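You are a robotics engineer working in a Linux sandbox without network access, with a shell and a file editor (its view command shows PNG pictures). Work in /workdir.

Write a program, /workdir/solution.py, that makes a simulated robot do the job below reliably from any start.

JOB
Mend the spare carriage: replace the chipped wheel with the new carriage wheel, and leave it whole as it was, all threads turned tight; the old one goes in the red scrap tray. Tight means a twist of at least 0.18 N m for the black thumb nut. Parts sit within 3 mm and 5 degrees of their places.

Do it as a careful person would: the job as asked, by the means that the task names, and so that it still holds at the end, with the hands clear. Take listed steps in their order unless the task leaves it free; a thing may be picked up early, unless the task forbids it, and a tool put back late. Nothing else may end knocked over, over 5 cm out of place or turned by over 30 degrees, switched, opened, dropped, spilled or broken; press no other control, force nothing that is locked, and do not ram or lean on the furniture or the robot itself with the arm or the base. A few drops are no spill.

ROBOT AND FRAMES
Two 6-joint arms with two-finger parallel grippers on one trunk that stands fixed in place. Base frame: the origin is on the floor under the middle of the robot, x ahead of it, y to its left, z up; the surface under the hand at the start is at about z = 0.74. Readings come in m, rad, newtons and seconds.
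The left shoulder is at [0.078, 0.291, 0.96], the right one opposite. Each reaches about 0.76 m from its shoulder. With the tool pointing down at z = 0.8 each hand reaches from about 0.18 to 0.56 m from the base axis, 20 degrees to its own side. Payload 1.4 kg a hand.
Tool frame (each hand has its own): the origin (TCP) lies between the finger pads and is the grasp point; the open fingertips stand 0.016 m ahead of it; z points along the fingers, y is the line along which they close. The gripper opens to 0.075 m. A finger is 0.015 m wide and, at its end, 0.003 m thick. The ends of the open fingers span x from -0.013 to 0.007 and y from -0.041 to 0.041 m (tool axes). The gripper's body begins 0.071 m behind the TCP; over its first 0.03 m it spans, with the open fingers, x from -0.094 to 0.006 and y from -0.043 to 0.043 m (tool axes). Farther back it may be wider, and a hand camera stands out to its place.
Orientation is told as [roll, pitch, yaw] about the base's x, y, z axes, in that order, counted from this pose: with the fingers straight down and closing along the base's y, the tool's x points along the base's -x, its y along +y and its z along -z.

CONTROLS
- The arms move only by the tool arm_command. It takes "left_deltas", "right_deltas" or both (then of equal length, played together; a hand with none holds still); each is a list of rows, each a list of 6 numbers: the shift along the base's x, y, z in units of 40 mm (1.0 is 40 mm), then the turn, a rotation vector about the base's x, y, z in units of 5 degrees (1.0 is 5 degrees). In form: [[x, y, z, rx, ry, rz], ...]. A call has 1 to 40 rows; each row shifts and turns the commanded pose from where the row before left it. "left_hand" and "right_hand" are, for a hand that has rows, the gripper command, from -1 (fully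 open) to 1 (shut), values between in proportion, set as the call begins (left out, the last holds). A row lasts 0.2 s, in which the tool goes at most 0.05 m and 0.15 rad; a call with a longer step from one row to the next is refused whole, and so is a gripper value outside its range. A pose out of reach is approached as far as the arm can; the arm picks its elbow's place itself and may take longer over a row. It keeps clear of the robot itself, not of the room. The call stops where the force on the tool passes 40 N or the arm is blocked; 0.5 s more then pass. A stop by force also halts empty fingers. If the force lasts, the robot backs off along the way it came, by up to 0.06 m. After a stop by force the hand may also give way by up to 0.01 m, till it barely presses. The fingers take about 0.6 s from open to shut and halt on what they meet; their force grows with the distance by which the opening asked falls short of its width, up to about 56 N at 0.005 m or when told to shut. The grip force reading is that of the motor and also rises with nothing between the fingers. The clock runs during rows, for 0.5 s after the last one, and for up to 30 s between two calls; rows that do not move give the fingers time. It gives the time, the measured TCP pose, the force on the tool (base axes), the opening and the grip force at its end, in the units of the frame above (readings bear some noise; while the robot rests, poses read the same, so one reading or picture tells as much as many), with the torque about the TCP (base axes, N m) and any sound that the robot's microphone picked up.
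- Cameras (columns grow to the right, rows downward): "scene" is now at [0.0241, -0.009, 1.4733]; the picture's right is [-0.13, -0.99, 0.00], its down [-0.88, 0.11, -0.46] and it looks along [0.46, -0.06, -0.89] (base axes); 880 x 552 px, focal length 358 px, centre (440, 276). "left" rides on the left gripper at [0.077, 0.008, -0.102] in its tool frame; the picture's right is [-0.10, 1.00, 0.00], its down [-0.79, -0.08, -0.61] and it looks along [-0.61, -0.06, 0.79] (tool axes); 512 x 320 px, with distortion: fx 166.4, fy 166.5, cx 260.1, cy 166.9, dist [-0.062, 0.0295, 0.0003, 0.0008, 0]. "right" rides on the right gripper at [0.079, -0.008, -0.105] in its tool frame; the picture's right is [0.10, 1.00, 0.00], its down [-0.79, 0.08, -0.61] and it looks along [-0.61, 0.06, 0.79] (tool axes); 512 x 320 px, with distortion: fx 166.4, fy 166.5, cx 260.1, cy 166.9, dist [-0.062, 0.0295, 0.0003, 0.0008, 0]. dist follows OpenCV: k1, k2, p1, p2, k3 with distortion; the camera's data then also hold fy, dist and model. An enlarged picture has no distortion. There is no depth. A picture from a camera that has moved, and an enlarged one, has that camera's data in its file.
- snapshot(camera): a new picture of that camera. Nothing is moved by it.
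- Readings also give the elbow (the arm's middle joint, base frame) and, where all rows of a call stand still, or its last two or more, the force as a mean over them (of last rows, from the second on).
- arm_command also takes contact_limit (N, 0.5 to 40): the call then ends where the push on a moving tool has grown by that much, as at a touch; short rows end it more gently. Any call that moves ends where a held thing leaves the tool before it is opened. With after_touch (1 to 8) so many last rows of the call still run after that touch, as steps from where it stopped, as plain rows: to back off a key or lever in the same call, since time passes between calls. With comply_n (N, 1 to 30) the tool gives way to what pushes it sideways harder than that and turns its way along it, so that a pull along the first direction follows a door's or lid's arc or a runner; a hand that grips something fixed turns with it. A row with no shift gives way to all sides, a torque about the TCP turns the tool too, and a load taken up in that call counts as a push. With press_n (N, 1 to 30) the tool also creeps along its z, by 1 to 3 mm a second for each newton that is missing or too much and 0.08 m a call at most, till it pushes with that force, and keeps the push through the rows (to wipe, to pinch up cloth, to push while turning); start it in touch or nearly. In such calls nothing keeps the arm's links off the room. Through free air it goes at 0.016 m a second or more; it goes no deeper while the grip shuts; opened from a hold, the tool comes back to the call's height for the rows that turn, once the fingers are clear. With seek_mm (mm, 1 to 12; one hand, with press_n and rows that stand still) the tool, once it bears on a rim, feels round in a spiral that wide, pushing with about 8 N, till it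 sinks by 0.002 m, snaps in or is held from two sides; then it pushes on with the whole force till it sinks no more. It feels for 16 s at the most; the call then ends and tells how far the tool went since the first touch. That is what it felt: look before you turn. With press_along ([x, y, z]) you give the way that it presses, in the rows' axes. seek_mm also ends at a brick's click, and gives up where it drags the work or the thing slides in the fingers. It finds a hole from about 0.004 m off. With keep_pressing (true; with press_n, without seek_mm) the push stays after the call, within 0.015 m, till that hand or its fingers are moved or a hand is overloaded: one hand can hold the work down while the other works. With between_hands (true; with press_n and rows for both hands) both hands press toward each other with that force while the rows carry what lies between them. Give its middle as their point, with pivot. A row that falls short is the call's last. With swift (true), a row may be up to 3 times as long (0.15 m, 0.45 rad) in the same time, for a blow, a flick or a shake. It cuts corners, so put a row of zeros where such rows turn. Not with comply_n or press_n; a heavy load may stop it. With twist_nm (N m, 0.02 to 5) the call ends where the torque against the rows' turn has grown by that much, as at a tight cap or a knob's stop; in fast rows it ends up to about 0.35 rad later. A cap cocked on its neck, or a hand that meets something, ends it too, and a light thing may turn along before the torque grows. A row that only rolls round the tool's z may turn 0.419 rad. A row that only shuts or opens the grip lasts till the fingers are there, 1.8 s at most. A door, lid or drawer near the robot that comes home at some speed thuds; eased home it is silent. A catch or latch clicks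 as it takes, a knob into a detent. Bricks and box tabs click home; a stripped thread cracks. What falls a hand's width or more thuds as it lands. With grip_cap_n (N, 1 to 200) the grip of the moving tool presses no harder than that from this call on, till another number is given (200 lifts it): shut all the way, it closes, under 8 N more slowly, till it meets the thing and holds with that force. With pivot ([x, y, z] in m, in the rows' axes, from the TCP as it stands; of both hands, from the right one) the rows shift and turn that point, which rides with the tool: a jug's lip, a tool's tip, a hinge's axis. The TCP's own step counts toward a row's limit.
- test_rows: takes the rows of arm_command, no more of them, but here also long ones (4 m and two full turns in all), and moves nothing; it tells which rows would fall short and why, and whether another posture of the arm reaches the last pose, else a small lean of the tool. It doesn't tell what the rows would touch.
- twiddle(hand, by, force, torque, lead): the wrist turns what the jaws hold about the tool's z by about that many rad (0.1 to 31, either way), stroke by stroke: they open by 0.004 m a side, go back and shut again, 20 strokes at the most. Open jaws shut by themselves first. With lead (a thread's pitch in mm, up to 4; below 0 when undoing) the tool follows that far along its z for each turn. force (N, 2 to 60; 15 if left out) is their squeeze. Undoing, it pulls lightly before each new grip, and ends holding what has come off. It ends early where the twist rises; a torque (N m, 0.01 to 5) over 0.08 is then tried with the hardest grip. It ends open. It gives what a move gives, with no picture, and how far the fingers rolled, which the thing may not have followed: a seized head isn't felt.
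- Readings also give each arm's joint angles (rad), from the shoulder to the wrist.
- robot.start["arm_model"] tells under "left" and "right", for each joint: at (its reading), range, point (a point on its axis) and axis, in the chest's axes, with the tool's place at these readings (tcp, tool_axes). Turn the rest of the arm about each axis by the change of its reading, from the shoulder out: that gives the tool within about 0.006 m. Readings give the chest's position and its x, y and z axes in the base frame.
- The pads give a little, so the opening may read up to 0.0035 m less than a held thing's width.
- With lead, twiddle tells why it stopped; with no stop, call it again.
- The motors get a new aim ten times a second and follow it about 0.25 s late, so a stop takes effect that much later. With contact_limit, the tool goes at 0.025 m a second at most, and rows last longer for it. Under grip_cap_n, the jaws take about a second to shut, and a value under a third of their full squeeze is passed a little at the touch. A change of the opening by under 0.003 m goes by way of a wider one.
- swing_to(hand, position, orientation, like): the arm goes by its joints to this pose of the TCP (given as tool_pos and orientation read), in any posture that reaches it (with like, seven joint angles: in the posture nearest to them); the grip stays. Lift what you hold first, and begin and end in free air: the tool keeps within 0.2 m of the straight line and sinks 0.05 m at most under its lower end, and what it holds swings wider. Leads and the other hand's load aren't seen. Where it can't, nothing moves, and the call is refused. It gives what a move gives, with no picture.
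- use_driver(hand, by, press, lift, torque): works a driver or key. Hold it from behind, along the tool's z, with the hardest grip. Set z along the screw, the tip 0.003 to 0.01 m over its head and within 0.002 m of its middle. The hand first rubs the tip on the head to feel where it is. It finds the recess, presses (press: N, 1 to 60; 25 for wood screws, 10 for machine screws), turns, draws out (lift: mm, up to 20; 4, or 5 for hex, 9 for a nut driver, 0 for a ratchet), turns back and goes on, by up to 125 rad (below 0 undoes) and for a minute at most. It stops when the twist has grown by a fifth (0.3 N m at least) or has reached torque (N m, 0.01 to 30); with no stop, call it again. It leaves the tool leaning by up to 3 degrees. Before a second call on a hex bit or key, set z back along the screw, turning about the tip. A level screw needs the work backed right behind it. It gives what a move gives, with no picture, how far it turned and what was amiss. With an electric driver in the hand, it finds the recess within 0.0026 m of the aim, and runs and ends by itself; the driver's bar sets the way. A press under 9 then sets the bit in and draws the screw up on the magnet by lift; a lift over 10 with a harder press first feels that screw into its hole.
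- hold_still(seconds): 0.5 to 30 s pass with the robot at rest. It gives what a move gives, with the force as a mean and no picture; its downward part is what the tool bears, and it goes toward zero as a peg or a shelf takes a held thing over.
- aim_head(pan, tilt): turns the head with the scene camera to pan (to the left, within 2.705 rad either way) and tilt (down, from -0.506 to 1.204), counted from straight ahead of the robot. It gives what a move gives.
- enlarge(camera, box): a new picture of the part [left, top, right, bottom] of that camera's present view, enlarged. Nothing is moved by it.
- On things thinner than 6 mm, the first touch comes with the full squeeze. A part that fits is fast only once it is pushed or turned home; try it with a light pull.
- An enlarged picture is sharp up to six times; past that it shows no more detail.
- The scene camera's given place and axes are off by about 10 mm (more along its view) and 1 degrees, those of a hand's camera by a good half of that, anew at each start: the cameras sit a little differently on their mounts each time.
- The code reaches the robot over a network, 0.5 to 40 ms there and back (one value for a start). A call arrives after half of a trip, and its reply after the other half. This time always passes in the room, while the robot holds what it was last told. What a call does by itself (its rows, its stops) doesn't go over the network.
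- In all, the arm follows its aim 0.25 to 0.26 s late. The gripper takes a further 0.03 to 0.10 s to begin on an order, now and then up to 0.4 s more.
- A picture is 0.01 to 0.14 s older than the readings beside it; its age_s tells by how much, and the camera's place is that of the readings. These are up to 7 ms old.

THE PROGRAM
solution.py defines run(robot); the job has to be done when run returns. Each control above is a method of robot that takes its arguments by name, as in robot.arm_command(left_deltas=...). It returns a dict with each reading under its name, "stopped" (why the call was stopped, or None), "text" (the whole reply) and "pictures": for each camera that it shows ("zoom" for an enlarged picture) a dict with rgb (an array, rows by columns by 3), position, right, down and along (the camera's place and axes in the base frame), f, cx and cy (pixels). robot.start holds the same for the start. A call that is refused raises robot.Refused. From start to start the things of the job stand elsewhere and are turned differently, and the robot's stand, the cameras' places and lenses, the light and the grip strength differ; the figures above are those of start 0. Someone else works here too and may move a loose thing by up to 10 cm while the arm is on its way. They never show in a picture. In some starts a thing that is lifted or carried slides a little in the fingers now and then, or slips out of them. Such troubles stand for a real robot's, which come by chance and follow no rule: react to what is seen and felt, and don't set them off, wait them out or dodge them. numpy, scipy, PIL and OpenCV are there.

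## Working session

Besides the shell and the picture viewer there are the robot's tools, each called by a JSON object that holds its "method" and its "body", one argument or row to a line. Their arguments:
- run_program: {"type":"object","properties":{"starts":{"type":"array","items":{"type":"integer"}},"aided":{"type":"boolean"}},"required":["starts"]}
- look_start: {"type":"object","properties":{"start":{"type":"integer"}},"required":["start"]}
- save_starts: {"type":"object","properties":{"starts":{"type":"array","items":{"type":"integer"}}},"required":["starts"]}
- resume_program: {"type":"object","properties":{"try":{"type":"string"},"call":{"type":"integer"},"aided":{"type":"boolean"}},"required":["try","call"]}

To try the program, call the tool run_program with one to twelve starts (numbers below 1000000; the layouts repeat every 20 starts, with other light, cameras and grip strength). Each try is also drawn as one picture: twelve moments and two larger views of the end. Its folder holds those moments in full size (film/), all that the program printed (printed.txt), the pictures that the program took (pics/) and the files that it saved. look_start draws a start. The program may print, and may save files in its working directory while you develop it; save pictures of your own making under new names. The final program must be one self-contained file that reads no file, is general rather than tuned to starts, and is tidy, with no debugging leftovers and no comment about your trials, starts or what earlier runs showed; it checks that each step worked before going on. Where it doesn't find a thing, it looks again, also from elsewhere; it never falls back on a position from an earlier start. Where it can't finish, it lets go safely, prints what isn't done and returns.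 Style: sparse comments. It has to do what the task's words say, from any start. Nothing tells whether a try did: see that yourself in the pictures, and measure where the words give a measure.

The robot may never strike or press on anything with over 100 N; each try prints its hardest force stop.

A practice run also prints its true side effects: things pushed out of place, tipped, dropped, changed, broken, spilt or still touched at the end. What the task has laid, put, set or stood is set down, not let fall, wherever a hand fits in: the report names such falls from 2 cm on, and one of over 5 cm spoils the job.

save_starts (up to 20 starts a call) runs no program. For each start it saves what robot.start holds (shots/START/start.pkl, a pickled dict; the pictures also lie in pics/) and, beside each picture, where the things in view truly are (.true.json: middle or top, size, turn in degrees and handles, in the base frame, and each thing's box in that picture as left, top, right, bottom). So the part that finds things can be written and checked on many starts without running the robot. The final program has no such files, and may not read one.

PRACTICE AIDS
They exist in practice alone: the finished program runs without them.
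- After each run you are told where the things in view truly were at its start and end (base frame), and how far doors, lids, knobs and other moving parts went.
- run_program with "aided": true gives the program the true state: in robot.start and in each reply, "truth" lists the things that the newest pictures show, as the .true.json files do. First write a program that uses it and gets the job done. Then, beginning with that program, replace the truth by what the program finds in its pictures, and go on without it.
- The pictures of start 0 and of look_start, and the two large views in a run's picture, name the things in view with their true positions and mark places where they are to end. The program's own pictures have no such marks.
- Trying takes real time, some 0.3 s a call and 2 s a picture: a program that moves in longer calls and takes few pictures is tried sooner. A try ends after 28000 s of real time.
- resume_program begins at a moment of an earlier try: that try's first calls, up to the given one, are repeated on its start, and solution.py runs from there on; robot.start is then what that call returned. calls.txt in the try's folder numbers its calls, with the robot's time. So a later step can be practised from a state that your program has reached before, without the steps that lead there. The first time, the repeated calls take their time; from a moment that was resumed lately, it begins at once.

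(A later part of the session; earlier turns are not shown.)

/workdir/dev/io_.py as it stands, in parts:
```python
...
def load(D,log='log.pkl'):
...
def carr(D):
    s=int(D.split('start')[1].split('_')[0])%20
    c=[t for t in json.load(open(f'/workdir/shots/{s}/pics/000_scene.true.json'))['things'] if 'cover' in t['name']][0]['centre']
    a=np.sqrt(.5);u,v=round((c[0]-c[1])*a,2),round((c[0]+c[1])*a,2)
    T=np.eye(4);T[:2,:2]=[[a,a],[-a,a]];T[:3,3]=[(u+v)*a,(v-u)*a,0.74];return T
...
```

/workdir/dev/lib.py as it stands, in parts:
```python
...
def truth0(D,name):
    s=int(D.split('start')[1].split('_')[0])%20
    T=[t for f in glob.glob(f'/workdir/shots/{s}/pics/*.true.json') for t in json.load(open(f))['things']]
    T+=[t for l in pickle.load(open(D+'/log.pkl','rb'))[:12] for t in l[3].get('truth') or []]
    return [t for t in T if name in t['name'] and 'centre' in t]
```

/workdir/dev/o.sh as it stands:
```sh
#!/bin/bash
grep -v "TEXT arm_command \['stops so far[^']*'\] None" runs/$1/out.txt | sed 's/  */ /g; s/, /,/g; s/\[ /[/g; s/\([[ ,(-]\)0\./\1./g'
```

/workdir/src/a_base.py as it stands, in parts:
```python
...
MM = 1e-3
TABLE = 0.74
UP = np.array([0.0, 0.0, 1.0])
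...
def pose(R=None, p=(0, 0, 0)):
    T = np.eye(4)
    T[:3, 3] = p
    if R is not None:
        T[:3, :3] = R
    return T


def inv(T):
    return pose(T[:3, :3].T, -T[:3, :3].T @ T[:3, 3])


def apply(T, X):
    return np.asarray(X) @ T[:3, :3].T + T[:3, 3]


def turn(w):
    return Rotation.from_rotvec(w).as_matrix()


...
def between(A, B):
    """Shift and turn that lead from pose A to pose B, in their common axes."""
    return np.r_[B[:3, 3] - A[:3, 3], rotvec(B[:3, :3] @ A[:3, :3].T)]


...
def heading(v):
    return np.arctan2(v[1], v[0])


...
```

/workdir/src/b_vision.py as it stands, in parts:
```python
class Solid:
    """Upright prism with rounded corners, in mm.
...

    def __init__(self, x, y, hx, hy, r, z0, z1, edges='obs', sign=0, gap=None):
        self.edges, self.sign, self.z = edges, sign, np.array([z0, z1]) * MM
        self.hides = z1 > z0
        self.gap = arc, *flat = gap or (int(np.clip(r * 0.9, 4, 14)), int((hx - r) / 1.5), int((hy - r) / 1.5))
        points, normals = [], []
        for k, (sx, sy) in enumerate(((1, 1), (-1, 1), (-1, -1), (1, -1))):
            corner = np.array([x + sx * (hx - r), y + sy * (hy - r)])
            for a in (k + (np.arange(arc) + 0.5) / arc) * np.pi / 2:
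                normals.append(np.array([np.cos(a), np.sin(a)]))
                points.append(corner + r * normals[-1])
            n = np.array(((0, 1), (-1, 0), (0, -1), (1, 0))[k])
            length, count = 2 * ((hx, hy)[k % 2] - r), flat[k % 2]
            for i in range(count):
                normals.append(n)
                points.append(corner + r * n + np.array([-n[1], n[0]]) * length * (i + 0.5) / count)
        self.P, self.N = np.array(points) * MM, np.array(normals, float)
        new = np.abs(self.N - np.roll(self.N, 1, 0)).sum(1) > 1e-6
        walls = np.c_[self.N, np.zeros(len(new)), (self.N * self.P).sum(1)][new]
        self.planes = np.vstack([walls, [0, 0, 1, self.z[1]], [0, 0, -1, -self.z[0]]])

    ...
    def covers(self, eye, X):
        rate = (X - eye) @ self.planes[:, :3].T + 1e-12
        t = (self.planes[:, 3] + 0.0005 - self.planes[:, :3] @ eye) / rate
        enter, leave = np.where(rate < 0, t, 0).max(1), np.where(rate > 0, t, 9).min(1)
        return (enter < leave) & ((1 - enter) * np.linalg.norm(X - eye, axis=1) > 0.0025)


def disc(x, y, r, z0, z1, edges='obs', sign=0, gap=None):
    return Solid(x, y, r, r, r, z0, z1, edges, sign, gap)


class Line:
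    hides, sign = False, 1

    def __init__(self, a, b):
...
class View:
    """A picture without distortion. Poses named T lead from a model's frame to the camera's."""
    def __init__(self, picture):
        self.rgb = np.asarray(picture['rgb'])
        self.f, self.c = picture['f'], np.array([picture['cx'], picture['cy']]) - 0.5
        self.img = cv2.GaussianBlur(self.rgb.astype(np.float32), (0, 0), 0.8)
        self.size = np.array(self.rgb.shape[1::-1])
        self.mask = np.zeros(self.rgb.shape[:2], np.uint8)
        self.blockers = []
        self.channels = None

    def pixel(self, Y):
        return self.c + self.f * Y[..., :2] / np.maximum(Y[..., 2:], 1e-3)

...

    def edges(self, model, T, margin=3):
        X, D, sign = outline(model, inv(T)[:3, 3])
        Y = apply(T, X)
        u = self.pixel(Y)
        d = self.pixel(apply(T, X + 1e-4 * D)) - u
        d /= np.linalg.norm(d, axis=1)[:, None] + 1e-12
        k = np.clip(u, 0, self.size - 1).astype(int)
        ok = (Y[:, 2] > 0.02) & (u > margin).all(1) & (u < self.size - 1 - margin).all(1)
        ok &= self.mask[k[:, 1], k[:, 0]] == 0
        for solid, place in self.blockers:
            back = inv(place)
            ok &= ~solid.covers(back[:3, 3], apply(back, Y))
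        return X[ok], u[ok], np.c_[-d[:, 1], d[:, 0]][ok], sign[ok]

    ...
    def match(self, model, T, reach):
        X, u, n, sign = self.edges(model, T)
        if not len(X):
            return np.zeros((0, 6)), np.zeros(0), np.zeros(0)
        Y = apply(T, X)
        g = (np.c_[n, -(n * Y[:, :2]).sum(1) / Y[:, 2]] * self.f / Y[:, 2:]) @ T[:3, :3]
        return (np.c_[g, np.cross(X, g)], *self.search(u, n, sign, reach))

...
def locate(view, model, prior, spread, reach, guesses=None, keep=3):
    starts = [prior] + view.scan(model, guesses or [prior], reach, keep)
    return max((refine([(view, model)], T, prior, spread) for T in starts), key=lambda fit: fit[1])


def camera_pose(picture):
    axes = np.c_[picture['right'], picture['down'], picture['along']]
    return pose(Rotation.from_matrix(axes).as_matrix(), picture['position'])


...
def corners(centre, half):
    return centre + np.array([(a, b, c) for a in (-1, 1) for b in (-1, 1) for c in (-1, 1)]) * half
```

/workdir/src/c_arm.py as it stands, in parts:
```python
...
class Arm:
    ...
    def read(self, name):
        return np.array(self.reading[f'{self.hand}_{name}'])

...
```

View /workdir/dev/t.png

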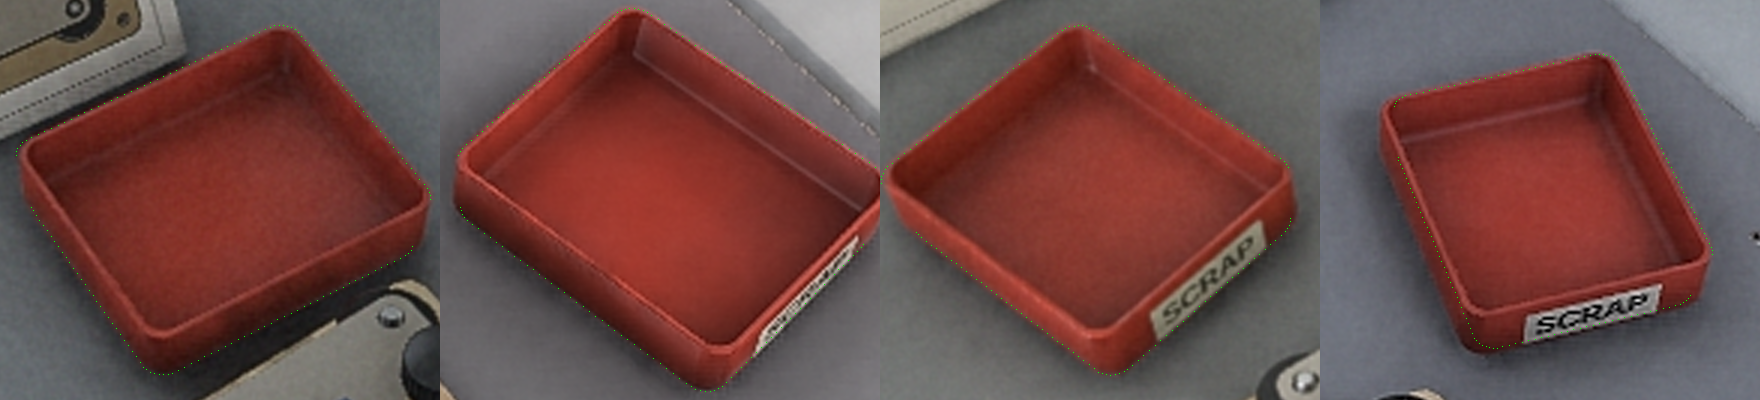

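```bash
cd /workdir && rm src/b_z_shapes.py && python3 - <<'E'
import re
p='src/b_vision.py';s=open(p).read()
s=s.replace("""edges='obs', sign=0, gap=None):
        self.edges, self.sign, self.z = edges, sign, np.array([z0, z1]) * MM
        self.hides = z1 > z0
        self.gap = arc, *flat = gap or (int(np.clip(r * 0.9, 4, 14)), int((hx - r) / 1.5), int((hy - r) / 1.5))
""","""edges='obs', sign=0):
        self.edges, self.sign, self.z, self.hides = edges, sign, np.array([z0, z1]) * MM, z1 > z0
        self.centre, self.core, self.radius = np.array([x, y]) * MM, np.array([hx - r, hy - r]) * MM, r * MM
        arc, *flat = int(np.clip(r * 0.9, 4, 14)), int((hx - r) / 1.5), int((hy - r) / 1.5)
""")
s=s.replace("""> 0.0025)


def disc(x, y, r, z0, z1, edges='obs', sign=0, gap=None):
    return Solid(x, y, r, r, r, z0, z1, edges, sign, gap)
""","""> 0.0025)

    def distance(self, X):
        \"\"\"How far points lie outside the solid, seen from above.\"\"\"
        return np.linalg.norm(np.maximum(np.abs(X[..., :2] - self.centre) - self.core, 0), axis=-1) - self.radius


def disc(x, y, r, z0, z1, edges='obs', sign=0):
    return Solid(x, y, r, r, r, z0, z1, edges, sign)
""")
s=s.replace("""        self.blockers = []
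        self.channels = None
""","""        self.pose = camera_pose(picture)
        self.blockers, self.channels = [], None
""")
s=s.replace("""    def edges(self, model, T, margin=3):""","""    def tints(self, X):
        \"\"\"Red, green and blue at points of the room, as shares of the picture's median; nan where unseen.\"\"\"
        u = self.pixel(apply(inv(self.pose), X))
        k = np.clip(u.round(), 0, self.size - 1).astype(int)
        seen = (np.abs(u - k) < 1).all(-1) & (self.mask[k[..., 1], k[..., 0]] == 0)
        return np.where(seen, np.moveaxis(self.img[k[..., 1], k[..., 0]], -1, 0) / np.median(self.img[::4, ::4]), np.nan)

    def edges(self, model, T, margin=3):""")
open(p,'w').write(s)
E
cat > src/d_things.py <<'E'
PINS = [(58 * a, 36 * b) for a in (-1, 1) for b in (-1, 1)]
STUDS = [(-50, 0), (50, 0)]
BASE = ([Solid(0, 0, 94.9, 65, 8, 0, 17.6, 't'), Solid(0, 0, 69.6, 45.7, 8, 17.6, 25.4, 'ob', 1)]
        + [disc(84 * a, 54 * b, r, 18.5, 18.5, 't', sign)
           for a in (-1, 1) for b in (-1, 1) for r, sign in ((3.5, 0), (1.3, 1))]
        + [disc(*p, 4, 25, 54, '') for p in PINS]
        + [disc(*p, r, 25, top, '') for p in STUDS for r, top in ((4, 70), (7, 46))])
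CELL = 0.004
GRID = np.dstack([*np.mgrid[0.16:0.84:CELL, -0.36:0.66:CELL], np.full((170, 255), TABLE)])


def dark(r, g, b):
    return (r + g + b < 2.2) & (r < 1.25 * b + 0.02) & (b < 1.5 * r + 0.02)


def blue(r, g, b):
    return (b > 1.4 * r) & (b > 1.15 * g)


def brass(r, g, b):
    return (r > 1.8 * b) & (g > 1.5 * b)


def rust(r, g, b):
    return (r > 1.8 * b) & (r > 1.35 * g) & (g > 1.15 * b)


def red(r, g, b):
    return (r > 1.8 * g) & (r > 1.8 * b)


class Thing:
    """Something on the table, with its frame's origin in the middle of its underside.

    half: half its size; mark: radius and height of a ring that shows its tint (both in mm).
    width, low: what the jaws close on, and how high over the underside their tips stay.
    """
    turns = (0,)

    def __init__(self, seat=None):
        self.seat, self.seated, self.pose = seat, seat is not None, None
        self.model = self.shape(0, 0, 0)

    def box(self, place, margin=0.0):
        return apply(place, corners(UP * self.half[2] * MM, np.array(self.half) * MM + margin))

    def shows(self, view, place):
        r, z = self.mark
        tints = view.tints(apply(place, [np.array([r * np.cos(a), r * np.sin(a), z]) * MM for a in range(44)]))
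        return self.tint(*tints).sum() > 0.35 * np.isfinite(tints[0]).sum()

    def spot(self, view, ground=GRID, spread=(0.02, 0.02, 0.004, 0.005, 0.005, 1)):
        """Places where a wide picture shows such a thing, with their quality, the best first."""
        mask = self.tint(*view.tints(ground + UP * self.mark[1] * MM)).astype(np.float32)
        size = max(self.mark[0], 7) * MM / CELL
        score = cv2.GaussianBlur(mask, (0, 0), 0.8 * size) - cv2.GaussianBlur(mask, (0, 0), 2 * size)
        peaks = (score == cv2.dilate(score, np.ones((7, 7)))) & (score > max(0.08, 0.35 * score.max()))
        found = []
        for p in ground[peaks][np.argsort(-score[peaks])][:20 if len(self.turns) == 1 else 8]:
            guesses = [inv(view.pose) @ pose(turn(UP * a), p) for a in self.turns]
            reach = view.f * (0.012 + 2 * spread[2]) / guesses[0][2, 3]
            T, quality = locate(view, self.model, guesses[0], spread, reach, guesses)
            if quality > 0.5 and self.shows(view, view.pose @ T):
                found.append((view.pose @ T, quality))
        return sorted(found, key=lambda fit: -fit[1])


class Nut(Thing):
    name, half, mark, tint = 'thumb nut', (14, 14, 8.5), (10, 12), staticmethod(dark)
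    width, low, hover = 0.0265, 0.003, 0.022

    @staticmethod
    def shape(x, y, z):
        return [disc(x, y, 13.1, z, z + 3, 'b', 1), disc(x, y, 13.9, z + 3, z + 15, 'os', 1)]


class Collar(Thing):
    name, half, mark, tint = 'collar', (11, 11, 4.5), (8, 9), staticmethod(brass)
    width, low, hover = 0.021, 0.002, 0.028

    @staticmethod
    def shape(x, y, z):
        return [disc(x, y, 11, z, z + 9), disc(x, y, 4.45, z + 9, z + 9, 't')]


class Wheel(Thing):
    name, half, mark, tint = 'new wheel', (19.5, 19.5, 7), (13, 14), staticmethod(dark)
    width, low, hover = 0.0375, 0.002, 0.031

    @staticmethod
    def shape(x, y, z):
        return [disc(x, y, 19.4, z + 2, z + 12.1, 'ob'), disc(x, y, 8, z + 14, z + 14, 't')]


class ChippedWheel(Wheel):
    name, mark, tint = 'chipped wheel', (6.3, 14), staticmethod(rust)


class Cover(Thing):
    name, half, mark, tint = 'cover plate', (68, 45, 15), (5, 28.8), staticmethod(blue)
    width, low, hover = 0.0156, 0.009, 0.034
    turns = np.radians([0, 15, 30, 45, 60, 75, 90, -75, -60, -45, -30, -15])

    @staticmethod
    def shape(x, y, z):
        return ([Solid(x, y, 67.9, 44.85, 8, z, z + 6, 'ob'), Solid(x, y, 13.7, 7.76, 2, z + 6, z + 28.8)]
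                + [disc(x + a, y + b, 5.1, z + 6, z + 6, 't', 1) for a, b in PINS])


class Tray(Thing):
    name, half, mark, tint, turns = 'scrap tray', (55, 65, 15), (35, 15), staticmethod(red), Cover.turns
    walls = ([Solid(0, 0, 55, 65, 9, 0, 4)] + [Solid(53 * a, 0, 2, 63, 2, 0, 30) for a in (-1, 1)]
             + [Solid(0, 63 * a, 53, 2, 2, 0, 30) for a in (-1, 1)])

    @staticmethod
    def shape(x, y, z):
        return [Solid(x, y, 55, 65, 9, z + 0.5, z + 30)]


class Carriage(Thing):
    name, half, mark, tint, turns = 'carriage', (95, 65, 25), (5, 75.8), staticmethod(blue), Cover.turns

    def __init__(self):
        self.nuts, self.collars = [Nut((*p, 62)) for p in STUDS], [Collar((*p, 53)) for p in STUDS]
        self.cover, self.wheels = Cover((0, 0, 47)), [Wheel((*p, 32)) for p in PINS]
        self.parts = [*self.nuts, *self.collars, self.cover, *self.wheels]
        super().__init__()

    def shape(self, *_):
        return BASE + [solid for part in self.parts if part.seated for solid in part.shape(*part.seat)]

    def seat_of(self, part):
        return self.pose @ pose(p=np.array(part.seat) * MM)


E
cat > dev/b6.py <<'E'
exec(open('dev/lib.py').read())
import time
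for D in sorted(glob.glob('runs/009_*')+glob.glob('runs/01[01]*')):
    p=[p for p in load(D) if p['cam']=='scene' and p['name']=='enlarge'][0]
    v=View(p['pic']);t0=time.time()
    c=Carriage();F=c.spot(v,spread=(.03,.03,.015,.015,.015,1));t1=time.time()
    if not F: print(D,'none');continue
    P=F[0][0];a=heading(P[:3,0]);C=pose(turn(UP*a),np.r_[P[:2,3],TABLE])
    v.pose=C@inv(P)@v.pose
    Ct=carr(D)
    if np.cos(a+.78)<0:C=C@pose(turn(UP*np.pi))
    out=[D[9:],'C',np.array([q for _,q in F]),(between(Ct,C)*1000)[[0,1,5]].round()]
    for th,nm in ((Wheel(),'carriage wheel'),(Tray(),'tray')):
        G=th.spot(v);t=[t for t in truth0(D,nm) if t['centre'][2]<.76][0]
        out+=[nm[-5:],np.array([q for _,q in G]),(((Ct@inv(C)@G[0][0])[:3,3]-np.r_[t['centre'][:2],TABLE])*1000).round() if G else None]
    out+=[round((np.degrees(heading((Ct@inv(C)@G[0][0])[:3,0]))-t['yaw']+90)%180-90)]
    print(*out,round(t1-t0,1),round(time.time()-t1,1))
E
python3 dev/b6.py
```

```text
start10 C [0.94] [-10.   7.  12.] wheel [1.   0.63 0.57 0.53] [-0.  0.  1.] tray [0.98] [ 10.  -1. -12.] 0 3.1 0.2Traceback (most recent call last):
  File "/workdir/dev/b6.py", line 14, in <module>
    G=th.spot(v);t=[t for t in truth0(D,nm) if t['centre'][2]<.76][0]
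                   ~~~~~~~~~~~~~~~~~~~~~~~~~~~~~~~~~~~~~~~~~~~~~~~^^^
IndexError: list index out of range
```

```bash
cd /workdir && cat >> dev/lib.py <<'E'
WH=[(.267,.101),(.494,.24),(.36,.083),(.326,.105),(.298,.206),(.514,.128),(.4,.453),(.487,.193),(.512,.232),(.343,-.082),(.332,.212),(.501,.233),(.543,.288),(.516,.215),(.534,.115),(.239,.166),(.358,.354),(.387,.157),(.278,.152),(.483,.242)]
TR=[(.578,-.086),(.656,-.028),(.566,.308),(.644,.051),(.564,-.027),(.665,-.065),(.724,.088),(.61,-.019),(.655,.023),(.585,.078),(.591,-.052),(.588,-.114),(.717,.083),(.584,-.149),(.594,-.13),(.544,.137),(.666,.028),(.701,-.002),(.711,.029),(.553,-.092)]
def lay(D): return int(D.split('start')[1].split('_')[0])%20
E
cat > dev/b6.py <<'E'
exec(open('dev/lib.py').read())
import time
keep=[]
for D in sorted(glob.glob('runs/009_*')+glob.glob('runs/01[01]*')):
    p=[p for p in load(D) if p['cam']=='scene' and p['name']=='enlarge'][0]
    v=View(p['pic']);t0=time.time()
    c=Carriage();F=c.spot(v,spread=(.03,.03,.015,.015,.015,1));t1=time.time()
    if not F: print(D,'none');continue
    P=F[0][0];a=heading(P[:3,0]);C=pose(turn(UP*a),np.r_[P[:2,3],TABLE])
    v.pose=C@inv(P)@v.pose
    Ct=carr(D)
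    if np.cos(a+.78)<0:C=C@pose(turn(UP*np.pi))
    out=[D[9:],'C',np.array([q for _,q in F]),(between(Ct,C)*1000)[[0,1,5]].round()]
    for th,t in ((Wheel(),WH),(Tray(),TR)):
        G=th.spot(v)
        out+=[th.name,np.array([q for _,q in G]),(((Ct@inv(C)@G[0][0])[:3,3]-np.r_[t[lay(D)],TABLE])*1000).round() if G else None]
    keep.append((D,p['pic'],Ct@inv(C)@v.pose,Ct@inv(C)@G[0][0]))
    print(*out)
pickle.dump(keep,open('dev/scenes.pkl','wb'))
E
python3 dev/b6.py
```

```text
start10 C [0.94] [-10.   7.  12.] new wheel [1.   0.63 0.57 0.53] [-0.  0.  1.] scrap tray [0.98] [ 10.  -1. -12.]
start12 C [0.93] [-4. -5.  0.] new wheel [1.   0.79 0.66 0.52 0.52 0.51] [-0.  0. -0.] scrap tray [1.] [ 16.   2. -16.]
start13 C [0.94 0.94] [ -9.   9. -16.] new wheel [1.   0.72 0.72 0.64 0.64 0.61 0.6  0.57 0.52] [1. 0. 0.] scrap tray [0.97] [ 11.  -4. -14.]
start3 C [0.92 0.91] [  3.   6. -18.] new wheel [1.   0.7  0.7  0.59 0.58 0.51] [ 1.  0. -1.] scrap tray [0.95] [ 9.  1. -9.]
start6 C [0.92 0.92] [ 10. -11.  -1.] new wheel [0.98 0.68 0.62 0.57 0.57] [-1. -0.  1.] scrap tray [0.99] [ 13.   2. -12.]
start9 C [0.85] [-24.   9.  -5.] new wheel [1.   0.68 0.63 0.56 0.5 ] [ 1.  0. -1.] scrap tray [0.99] [  9.   1. -10.]
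start0 C [0.91 0.91] [ 10.  -4. -23.] new wheel [1.   0.64 0.64 0.63 0.61 0.53 0.51] [-0.  0.  0.] scrap tray [0.99] [  8.  -2. -11.]
start14 C [0.93] [-15. -12. -10.] new wheel [1.   0.77 0.77 0.72 0.64 0.54 0.53 0.52] [ 1. -0. -0.] scrap tray [1.] [ 11.  -3. -13.]
start15 C [0.89] [ -6.  13. -15.] new wheel [1.   0.66 0.63 0.6 ] [-0. -0. -1.] scrap tray [0.99] [ 7.  1. -8.]
start17 C [0.9 0.9] [-19.   3.  11.] new wheel [1.   0.73 0.7  0.67 0.56 0.54 0.5 ] [-0. -0.  1.] scrap tray [1.] [ 13.  -1. -12.]
start18 C [0.92 0.92] [  9.  -4. -15.] new wheel [1.   0.73 0.66 0.63 0.62 0.57 0.51 0.51 0.5 ] [-0. -0.  1.] scrap tray [0.99] [ 15.   0. -14.]
start2 C [0.91 0.91] [-5. 12. 11.] new wheel [1.   0.69 0.6  0.58 0.56 0.56 0.54] [ 1.  0. -2.] scrap tray [0.96] [ 11.   6. -13.]
start4 C [0.93] [-1. 11. 13.] new wheel [1.   0.64 0.57 0.57] [-0. -0.  1.] scrap tray [0.99] [  9.  -1. -10.]
start20 C [0.9] [-0.  3. -7.] new wheel [0.96 0.96 0.65 0.58 0.58 0.56 0.55] [ 0.  0. -0.] scrap tray [0.97] [ 7. -1. -9.]
start21 C [0.92 0.92] [-16.   7.  14.] new wheel [1.   0.64 0.63 0.6  0.6 ] [-1. -1.  1.] scrap tray [0.99] [ 9. -0. -9.]
start23 C [0.93 0.92] [-1.  2.  1.] new wheel [1.   0.75 0.68 0.66 0.63 0.59 0.55 0.53] [0. 0. 0.] scrap tray [0.97] [ 12.   1. -14.]
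start24 C [0.91 0.51] [ 5. 14. 15.] new wheel [1.   0.75 0.7  0.66 0.57 0.54] [-0. -0.  1.] scrap tray [0.95] [ 11.  -2. -13.]
start25 C [0.92 0.51] [14. -1. -1.] new wheel [0.98 0.67 0.6 ] [ 1.  0. -0.] scrap tray [0.97] [ 9. -1. -8.]
start27 C [0.9] [-13. -14.   8.] new wheel [1.   0.7  0.58 0.57 0.54] [0. 0. 1.] scrap tray [0.99] [  9.  -1. -11.]
```

```bash
cd /workdir && cat > dev/b7.py <<'E'
exec(open('dev/lib.py').read())
K=[(D,View(p),c,T) for D,p,c,T in pickle.load(open('dev/scenes.pkl','rb'))]
for name,M in dict(a=[Solid(0,0,54,64,9,.5,30)],b=[Solid(0,0,54.5,64.5,9,2,29.5)],c=[Solid(0,0,54.5,64.5,10,2,29.5)],d=[Solid(0,0,54.5,64.5,8,2,29.5)],e=[Solid(0,0,55,65,9,3,29)],f=[Solid(0,0,54.2,64.2,9,1.5,29.5)],g=[Solid(0,0,54.7,64.7,9,3,30)]).items():
    R=[]
    for D,v,c,P in K:
        X=pose(turn(UP*heading(P[:3,0])),np.r_[TR[lay(D)],TABLE])
        T,q=locate(v,M,inv(c)@X,(.02,.02,.02,.005,.005,1),9);J,o,w=v.match(M,T,2)
        R.append([q,np.sqrt((w*o*o).sum()/w.sum()),*between(X,c@T)[:3]*1000])
    print(name,np.mean(R,0),np.std(R,0))
E
python3 dev/b7.py
```

```text
a [ 0.97  0.48  3.48 -0.22 -2.99] [0.03 0.05 2.65 0.94 2.95]
b [ 0.99  0.34  3.4  -0.11 -3.23] [0.01 0.05 1.81 0.8  1.96]
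c [ 0.99  0.37  2.92 -0.14 -2.69] [0.02 0.05 2.03 0.79 2.26]
d [ 0.99  0.34  4.06 -0.08 -3.97] [0.01 0.05 1.79 0.87 1.83]
e [ 0.99  0.31  5.37 -0.06 -5.69] [0.01 0.05 1.62 1.05 1.55]
f [ 0.99  0.38  1.76 -0.14 -1.05] [0.01 0.05 1.98 0.65 2.27]
g [ 0.99  0.32  4.31 -0.09 -5.03] [0.01 0.05 1.7  0.92 1.73]
```

```bash
cd /workdir && for r in 010_start0 010_start14 010_start17; do bash dev/o.sh $r | grep -E "\] (at|grip|down|put|wiggled) " | sed 's/\[(.*//' | cut -c1-90; echo; done
```

```text
[49 130s] down [-1.08 .48 -2.41 8.61 12.24 -2.7 ] .0267 [-1.1 1.4 9.9] 
[90 249s] down [-.36 -.86 -3.78 3.93 5.97 -2.28] .0269 [-1.1 .7 8.5] 
[101 262s] at [-1.19 .69 -.18 .6 1.41 -.09] [.1 .6 1.1]
[103 264s] grip .0206 [-1.31 1.19 -.85 1.59 3.22 -.09] 
[109 270s] down [-.63 .46 23.63 3.69 1.04 -7.89] .0 [-.6 -.1 -.6] 
[121 286s] at [.27 .54 2.94 -2.67 -3.92 .23] [-.1 -.5 .4]
[123 288s] grip .0204 [.07 .33 2.81 -4.31 -2.84 -.17] 
[129 296s] down [-2.53 1.02 .74 2.04 8.61 -.96] .0204 [.4 -.1 1.8] 
[141 312s] at [.41 -1.53 .62 -.71 -2.69 -1.76] [-.8 .8 . ]
[143 313s] grip .0155 [.4 -1.34 .59 -2.9 -1.83 -4.17] 
[149 321s] down [-4.73 -.39 -.01 -1.01 9.74 .28] .0155 [-3.2 -1.3 7.9] 
[161 337s] at [.11 -3.02 5.05 -17.64 -1.36 -2.58] [-1.5 -1.9 3.3]
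[163 339s] grip .0375 [1.87 -.9 4. -7.66 -11.1 2.22] 
[169 345s] down [.69 .4 49.3 10.08 5.74 9.62] .0375 [.7 .4 .6] 
[181 354s] grip .0365 [-.82 -.99 10.79 .14 -.09 -2. ] 
[189 366s] put [-.09 -.62 20.16 -4.81 -3.75 -.74] [-1.8 1.8 19.8] 
[191 371s] wiggled .004 [.37 -.96 -1.43 -9.1 -3.39 3.45] [-.1 . 3.4] 
[203 384s] grip .0155 [-.28 -.27 1.06 .91 -.3 -1.4 ] 
[210 396s] put [.41 -1.07 .77 -5.99 -6.13 -1.41] [-.4 .5 .3] 
[212 400s] wiggled .004 [1. -.98 1.04 -6.58 -8.3 -.17] [-1.8 . -.1] 
[226 417s] grip .0 [2.82 -.27 4.88 -3.51 -9.63 1.83] 

[51 137s] down [-1.72 -.69 -2.34 9.96 1.87 -8.4 ] .0267 [-.7 . 5. ] 
[96 262s] down [-2.71 1.83 -1.61 5.42 13.78 -8.28] .0262 [-3.8 2.4 10.7] 
[108 277s] at [.18 .18 2.15 -1.96 -2.97 -1.21] [-.4 -.5 . ]
[110 279s] grip .0205 [.37 -.22 1.65 -1.94 -3.02 -.21] 
[116 286s] down [-1.5 2.83 -.9 -1.08 1.46 5.54] .0205 [-1.7 .8 10.3] 
[127 300s] at [-.4 -1.43 3.8 -5.74 -2.81 -4.88] [-.9 .2 -.3]
[129 301s] grip .0203 [-.2 -1.94 2.99 -7.45 -5.28 -4.89] 
[135 309s] down [-2.51 .23 19.97 -.04 1.54 -2.28] .0203 [.2 . -.3] 
[147 325s] at [-.35 -.72 .8 1.33 -1.26 -.31] [-.2 -.4 . ]
[149 326s] grip .0157 [-.06 -.23 .69 -.77 -.69 2.29] 
[155 334s] down [-5.04 -.06 -.27 2.03 11.3 4.22] .0157 [-2.3 -.6 5.9] 
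[167 350s] at [-.2 -1.96 4.19 -12.47 1.04 -1.03] [-2.2 -1.2 1.3]
[169 352s] grip .0375 [2.28 -.17 3.42 -7.49 -5.28 2.58] 
[175 360s] down [-.15 -.8 -.16 1.16 1.98 -2.65] .0375 [-1.9 .2 11. ] 
[188 376s] grip .0373 [4.31 -.29 3.52 -3.35 -11.41 6.02] 
[197 390s] put [-.36 .92 -.39 4.78 -.88 1.16] [-.9 .2 6. ] 
[199 395s] wiggled .004 [-.66 .02 -.62 .78 -2.84 -1.23] [.3 -.5 5.3] 
[213 413s] grip .0157 [-1.78 .61 -.04 -1.95 1.2 -2.56] 
[221 428s] put [.46 -.22 22.44 -13.01 -16.18 3.83] [-.5 -.9 12.2] 
[223 433s] wiggled .004 [4.16 -2.46 22.4 -28.03 -34.95 2.43] [.1 -1.7 11.7] 
[225 439s] wiggled .008 [1.14 -.31 1.82 -9.62 -16.53 -1.56] [-.6 .4 -1. ] 
[237 450s] grip .0 [3.82 -4.09 21.72 -3.62 -22.5 3.19] 

[53 143s] down [-1.39 .19 -2.98 6.06 -3.19 2.06] .0 [-1.7 -.4 8.5] 
[105 282s] down [-2.46 1.24 -.72 1.74 3.88 5.12] .027 [-2.9 1.5 15. ] 
[117 297s] at [.26 1.16 3.31 -.75 -8.51 -.6 ] [-.2 .4 1.3]
[119 299s] grip .0207 [-.05 .76 2.91 1.01 -7.22 -4.4 ] 
[125 306s] down [-1.69 -1.24 -.75 .78 -3.29 -6.38] .0207 [-1. .5 5.9] 
[137 323s] at [1.18 -.67 -.27 -3.95 -5.51 -.57] [.7 .9 . ]
[139 324s] grip .0207 [1.18 -.47 -.77 -2.96 -3.78 -.56] 
[145 332s] down [-1.63 .44 37.7 2.33 2.77 8.25] .0207 [-.7 -1. . ] 
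[157 347s] at [1.58 -.59 4.02 -4.63 -8.61 -2.11] [-.1 .4 .2]
[159 349s] grip .0158 [1.18 -.19 2.92 -2.59 -6.47 -4.11] 
[165 357s] down [-2.75 .71 -1.3 -.55 8.32 -2.76] .0158 [-1.3 .1 3.1] 
[177 373s] at [1.01 -3.49 6.62 -19.52 -8.78 -5.79] [-1.5 -1.9 3. ]
[179 374s] grip .0367 [2.72 -.2 5.28 -2.15 -15.91 -5.85] 
[185 381s] down [-4.3 3.82 11.66 13.64 3.7 -1.86] .0367 [-.5 -.3 .1] 
[199 398s] grip .0376 [2.42 -.68 .54 -7.58 -6.59 1.13] 
[208 412s] put [-.04 .51 .15 .56 -1.5 -.38] [-.5 -.9 4.3] 
[210 416s] wiggled .004 [-.14 .11 .46 -2.33 -4.41 -.58] [-1. 1.4 .8] 
[224 434s] grip .0158 [-1.16 -.95 -.17 -.62 -1.4 .03] 
[232 449s] put [.44 1.04 1.2 .03 -6.32 3. ] [-1.2 1. .3] 
[234 453s] wiggled .004 [.56 1.24 1.72 -5.44 -13.58 2.25] [-1.9 .6 -1.1] 
[246 464s] grip .0 [5.16 -7.11 39.64 -13.97 -38.11 1.79] 
```

```bash
cd /workdir && cat runs/0*/out.txt | grep TEXT | sed 's/^\[[0-9 s]*\] *//; s/[0-9]\+\(\.[0-9]\+\)\?/N/g' | sort | uniq -c | sort -rn | cut -c1-420 | head -20
```

```text
    137 TEXT arm_command ['stops so far: N, the hardest at N N'] None
     20 TEXT arm_command ["left hand out of reach, approached as far as the arm can: row N (row N: the arm would meet the robot's body; short by N m and N rad)"] None
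     11 TEXT arm_command ["left hand out of reach, approached as far as the arm can: row N (row N: the arm would meet the robot's body; short by N m and N rad)", 'stops so far: N, the hardest at N N'] None
      6 TEXT arm_command ['left hand out of reach, approached as far as the arm can: row N (row N: joint N at its end (N is at the shoulder); short by N m and N rad)'] None
      3 TEXT arm_command ['stops so far: N, the hardest at N N', 'stopped in row N (left hand): the force on the tool passed its limit at N N (the readings are from after the stop); the commanded pose is now the measured one'] stopped in row N (left hand): the force on the tool passed its limit at N N (the readings are from after the stop); the commanded pose is now the measured one
      3 TEXT arm_command ['stopped in row N (left hand): the held thing left the tool; the commanded pose is now the measured one'] stopped in row N (left hand): the held thing left the tool; the commanded pose is now the measured one
      2 TEXT arm_command ['heard: thud'] None
      1 TEXT arm_command ['stops so far: N, the hardest at N N', 'stopped in row N (left hand): the held thing left the tool; the commanded pose is now the measured one'] stopped in row N (left hand): the held thing left the tool; the commanded pose is now the measured one
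      1 TEXT arm_command ["left hand out of reach, approached as far as the arm can: row N (row N: the arm would meet the robot's body; short by N m and N rad)", 'stopped in row N (left hand): the held thing left the tool; the commanded pose is now the measured one'] stopped in row N (left hand): the held thing left the tool; the commanded pose is now the measured one
```

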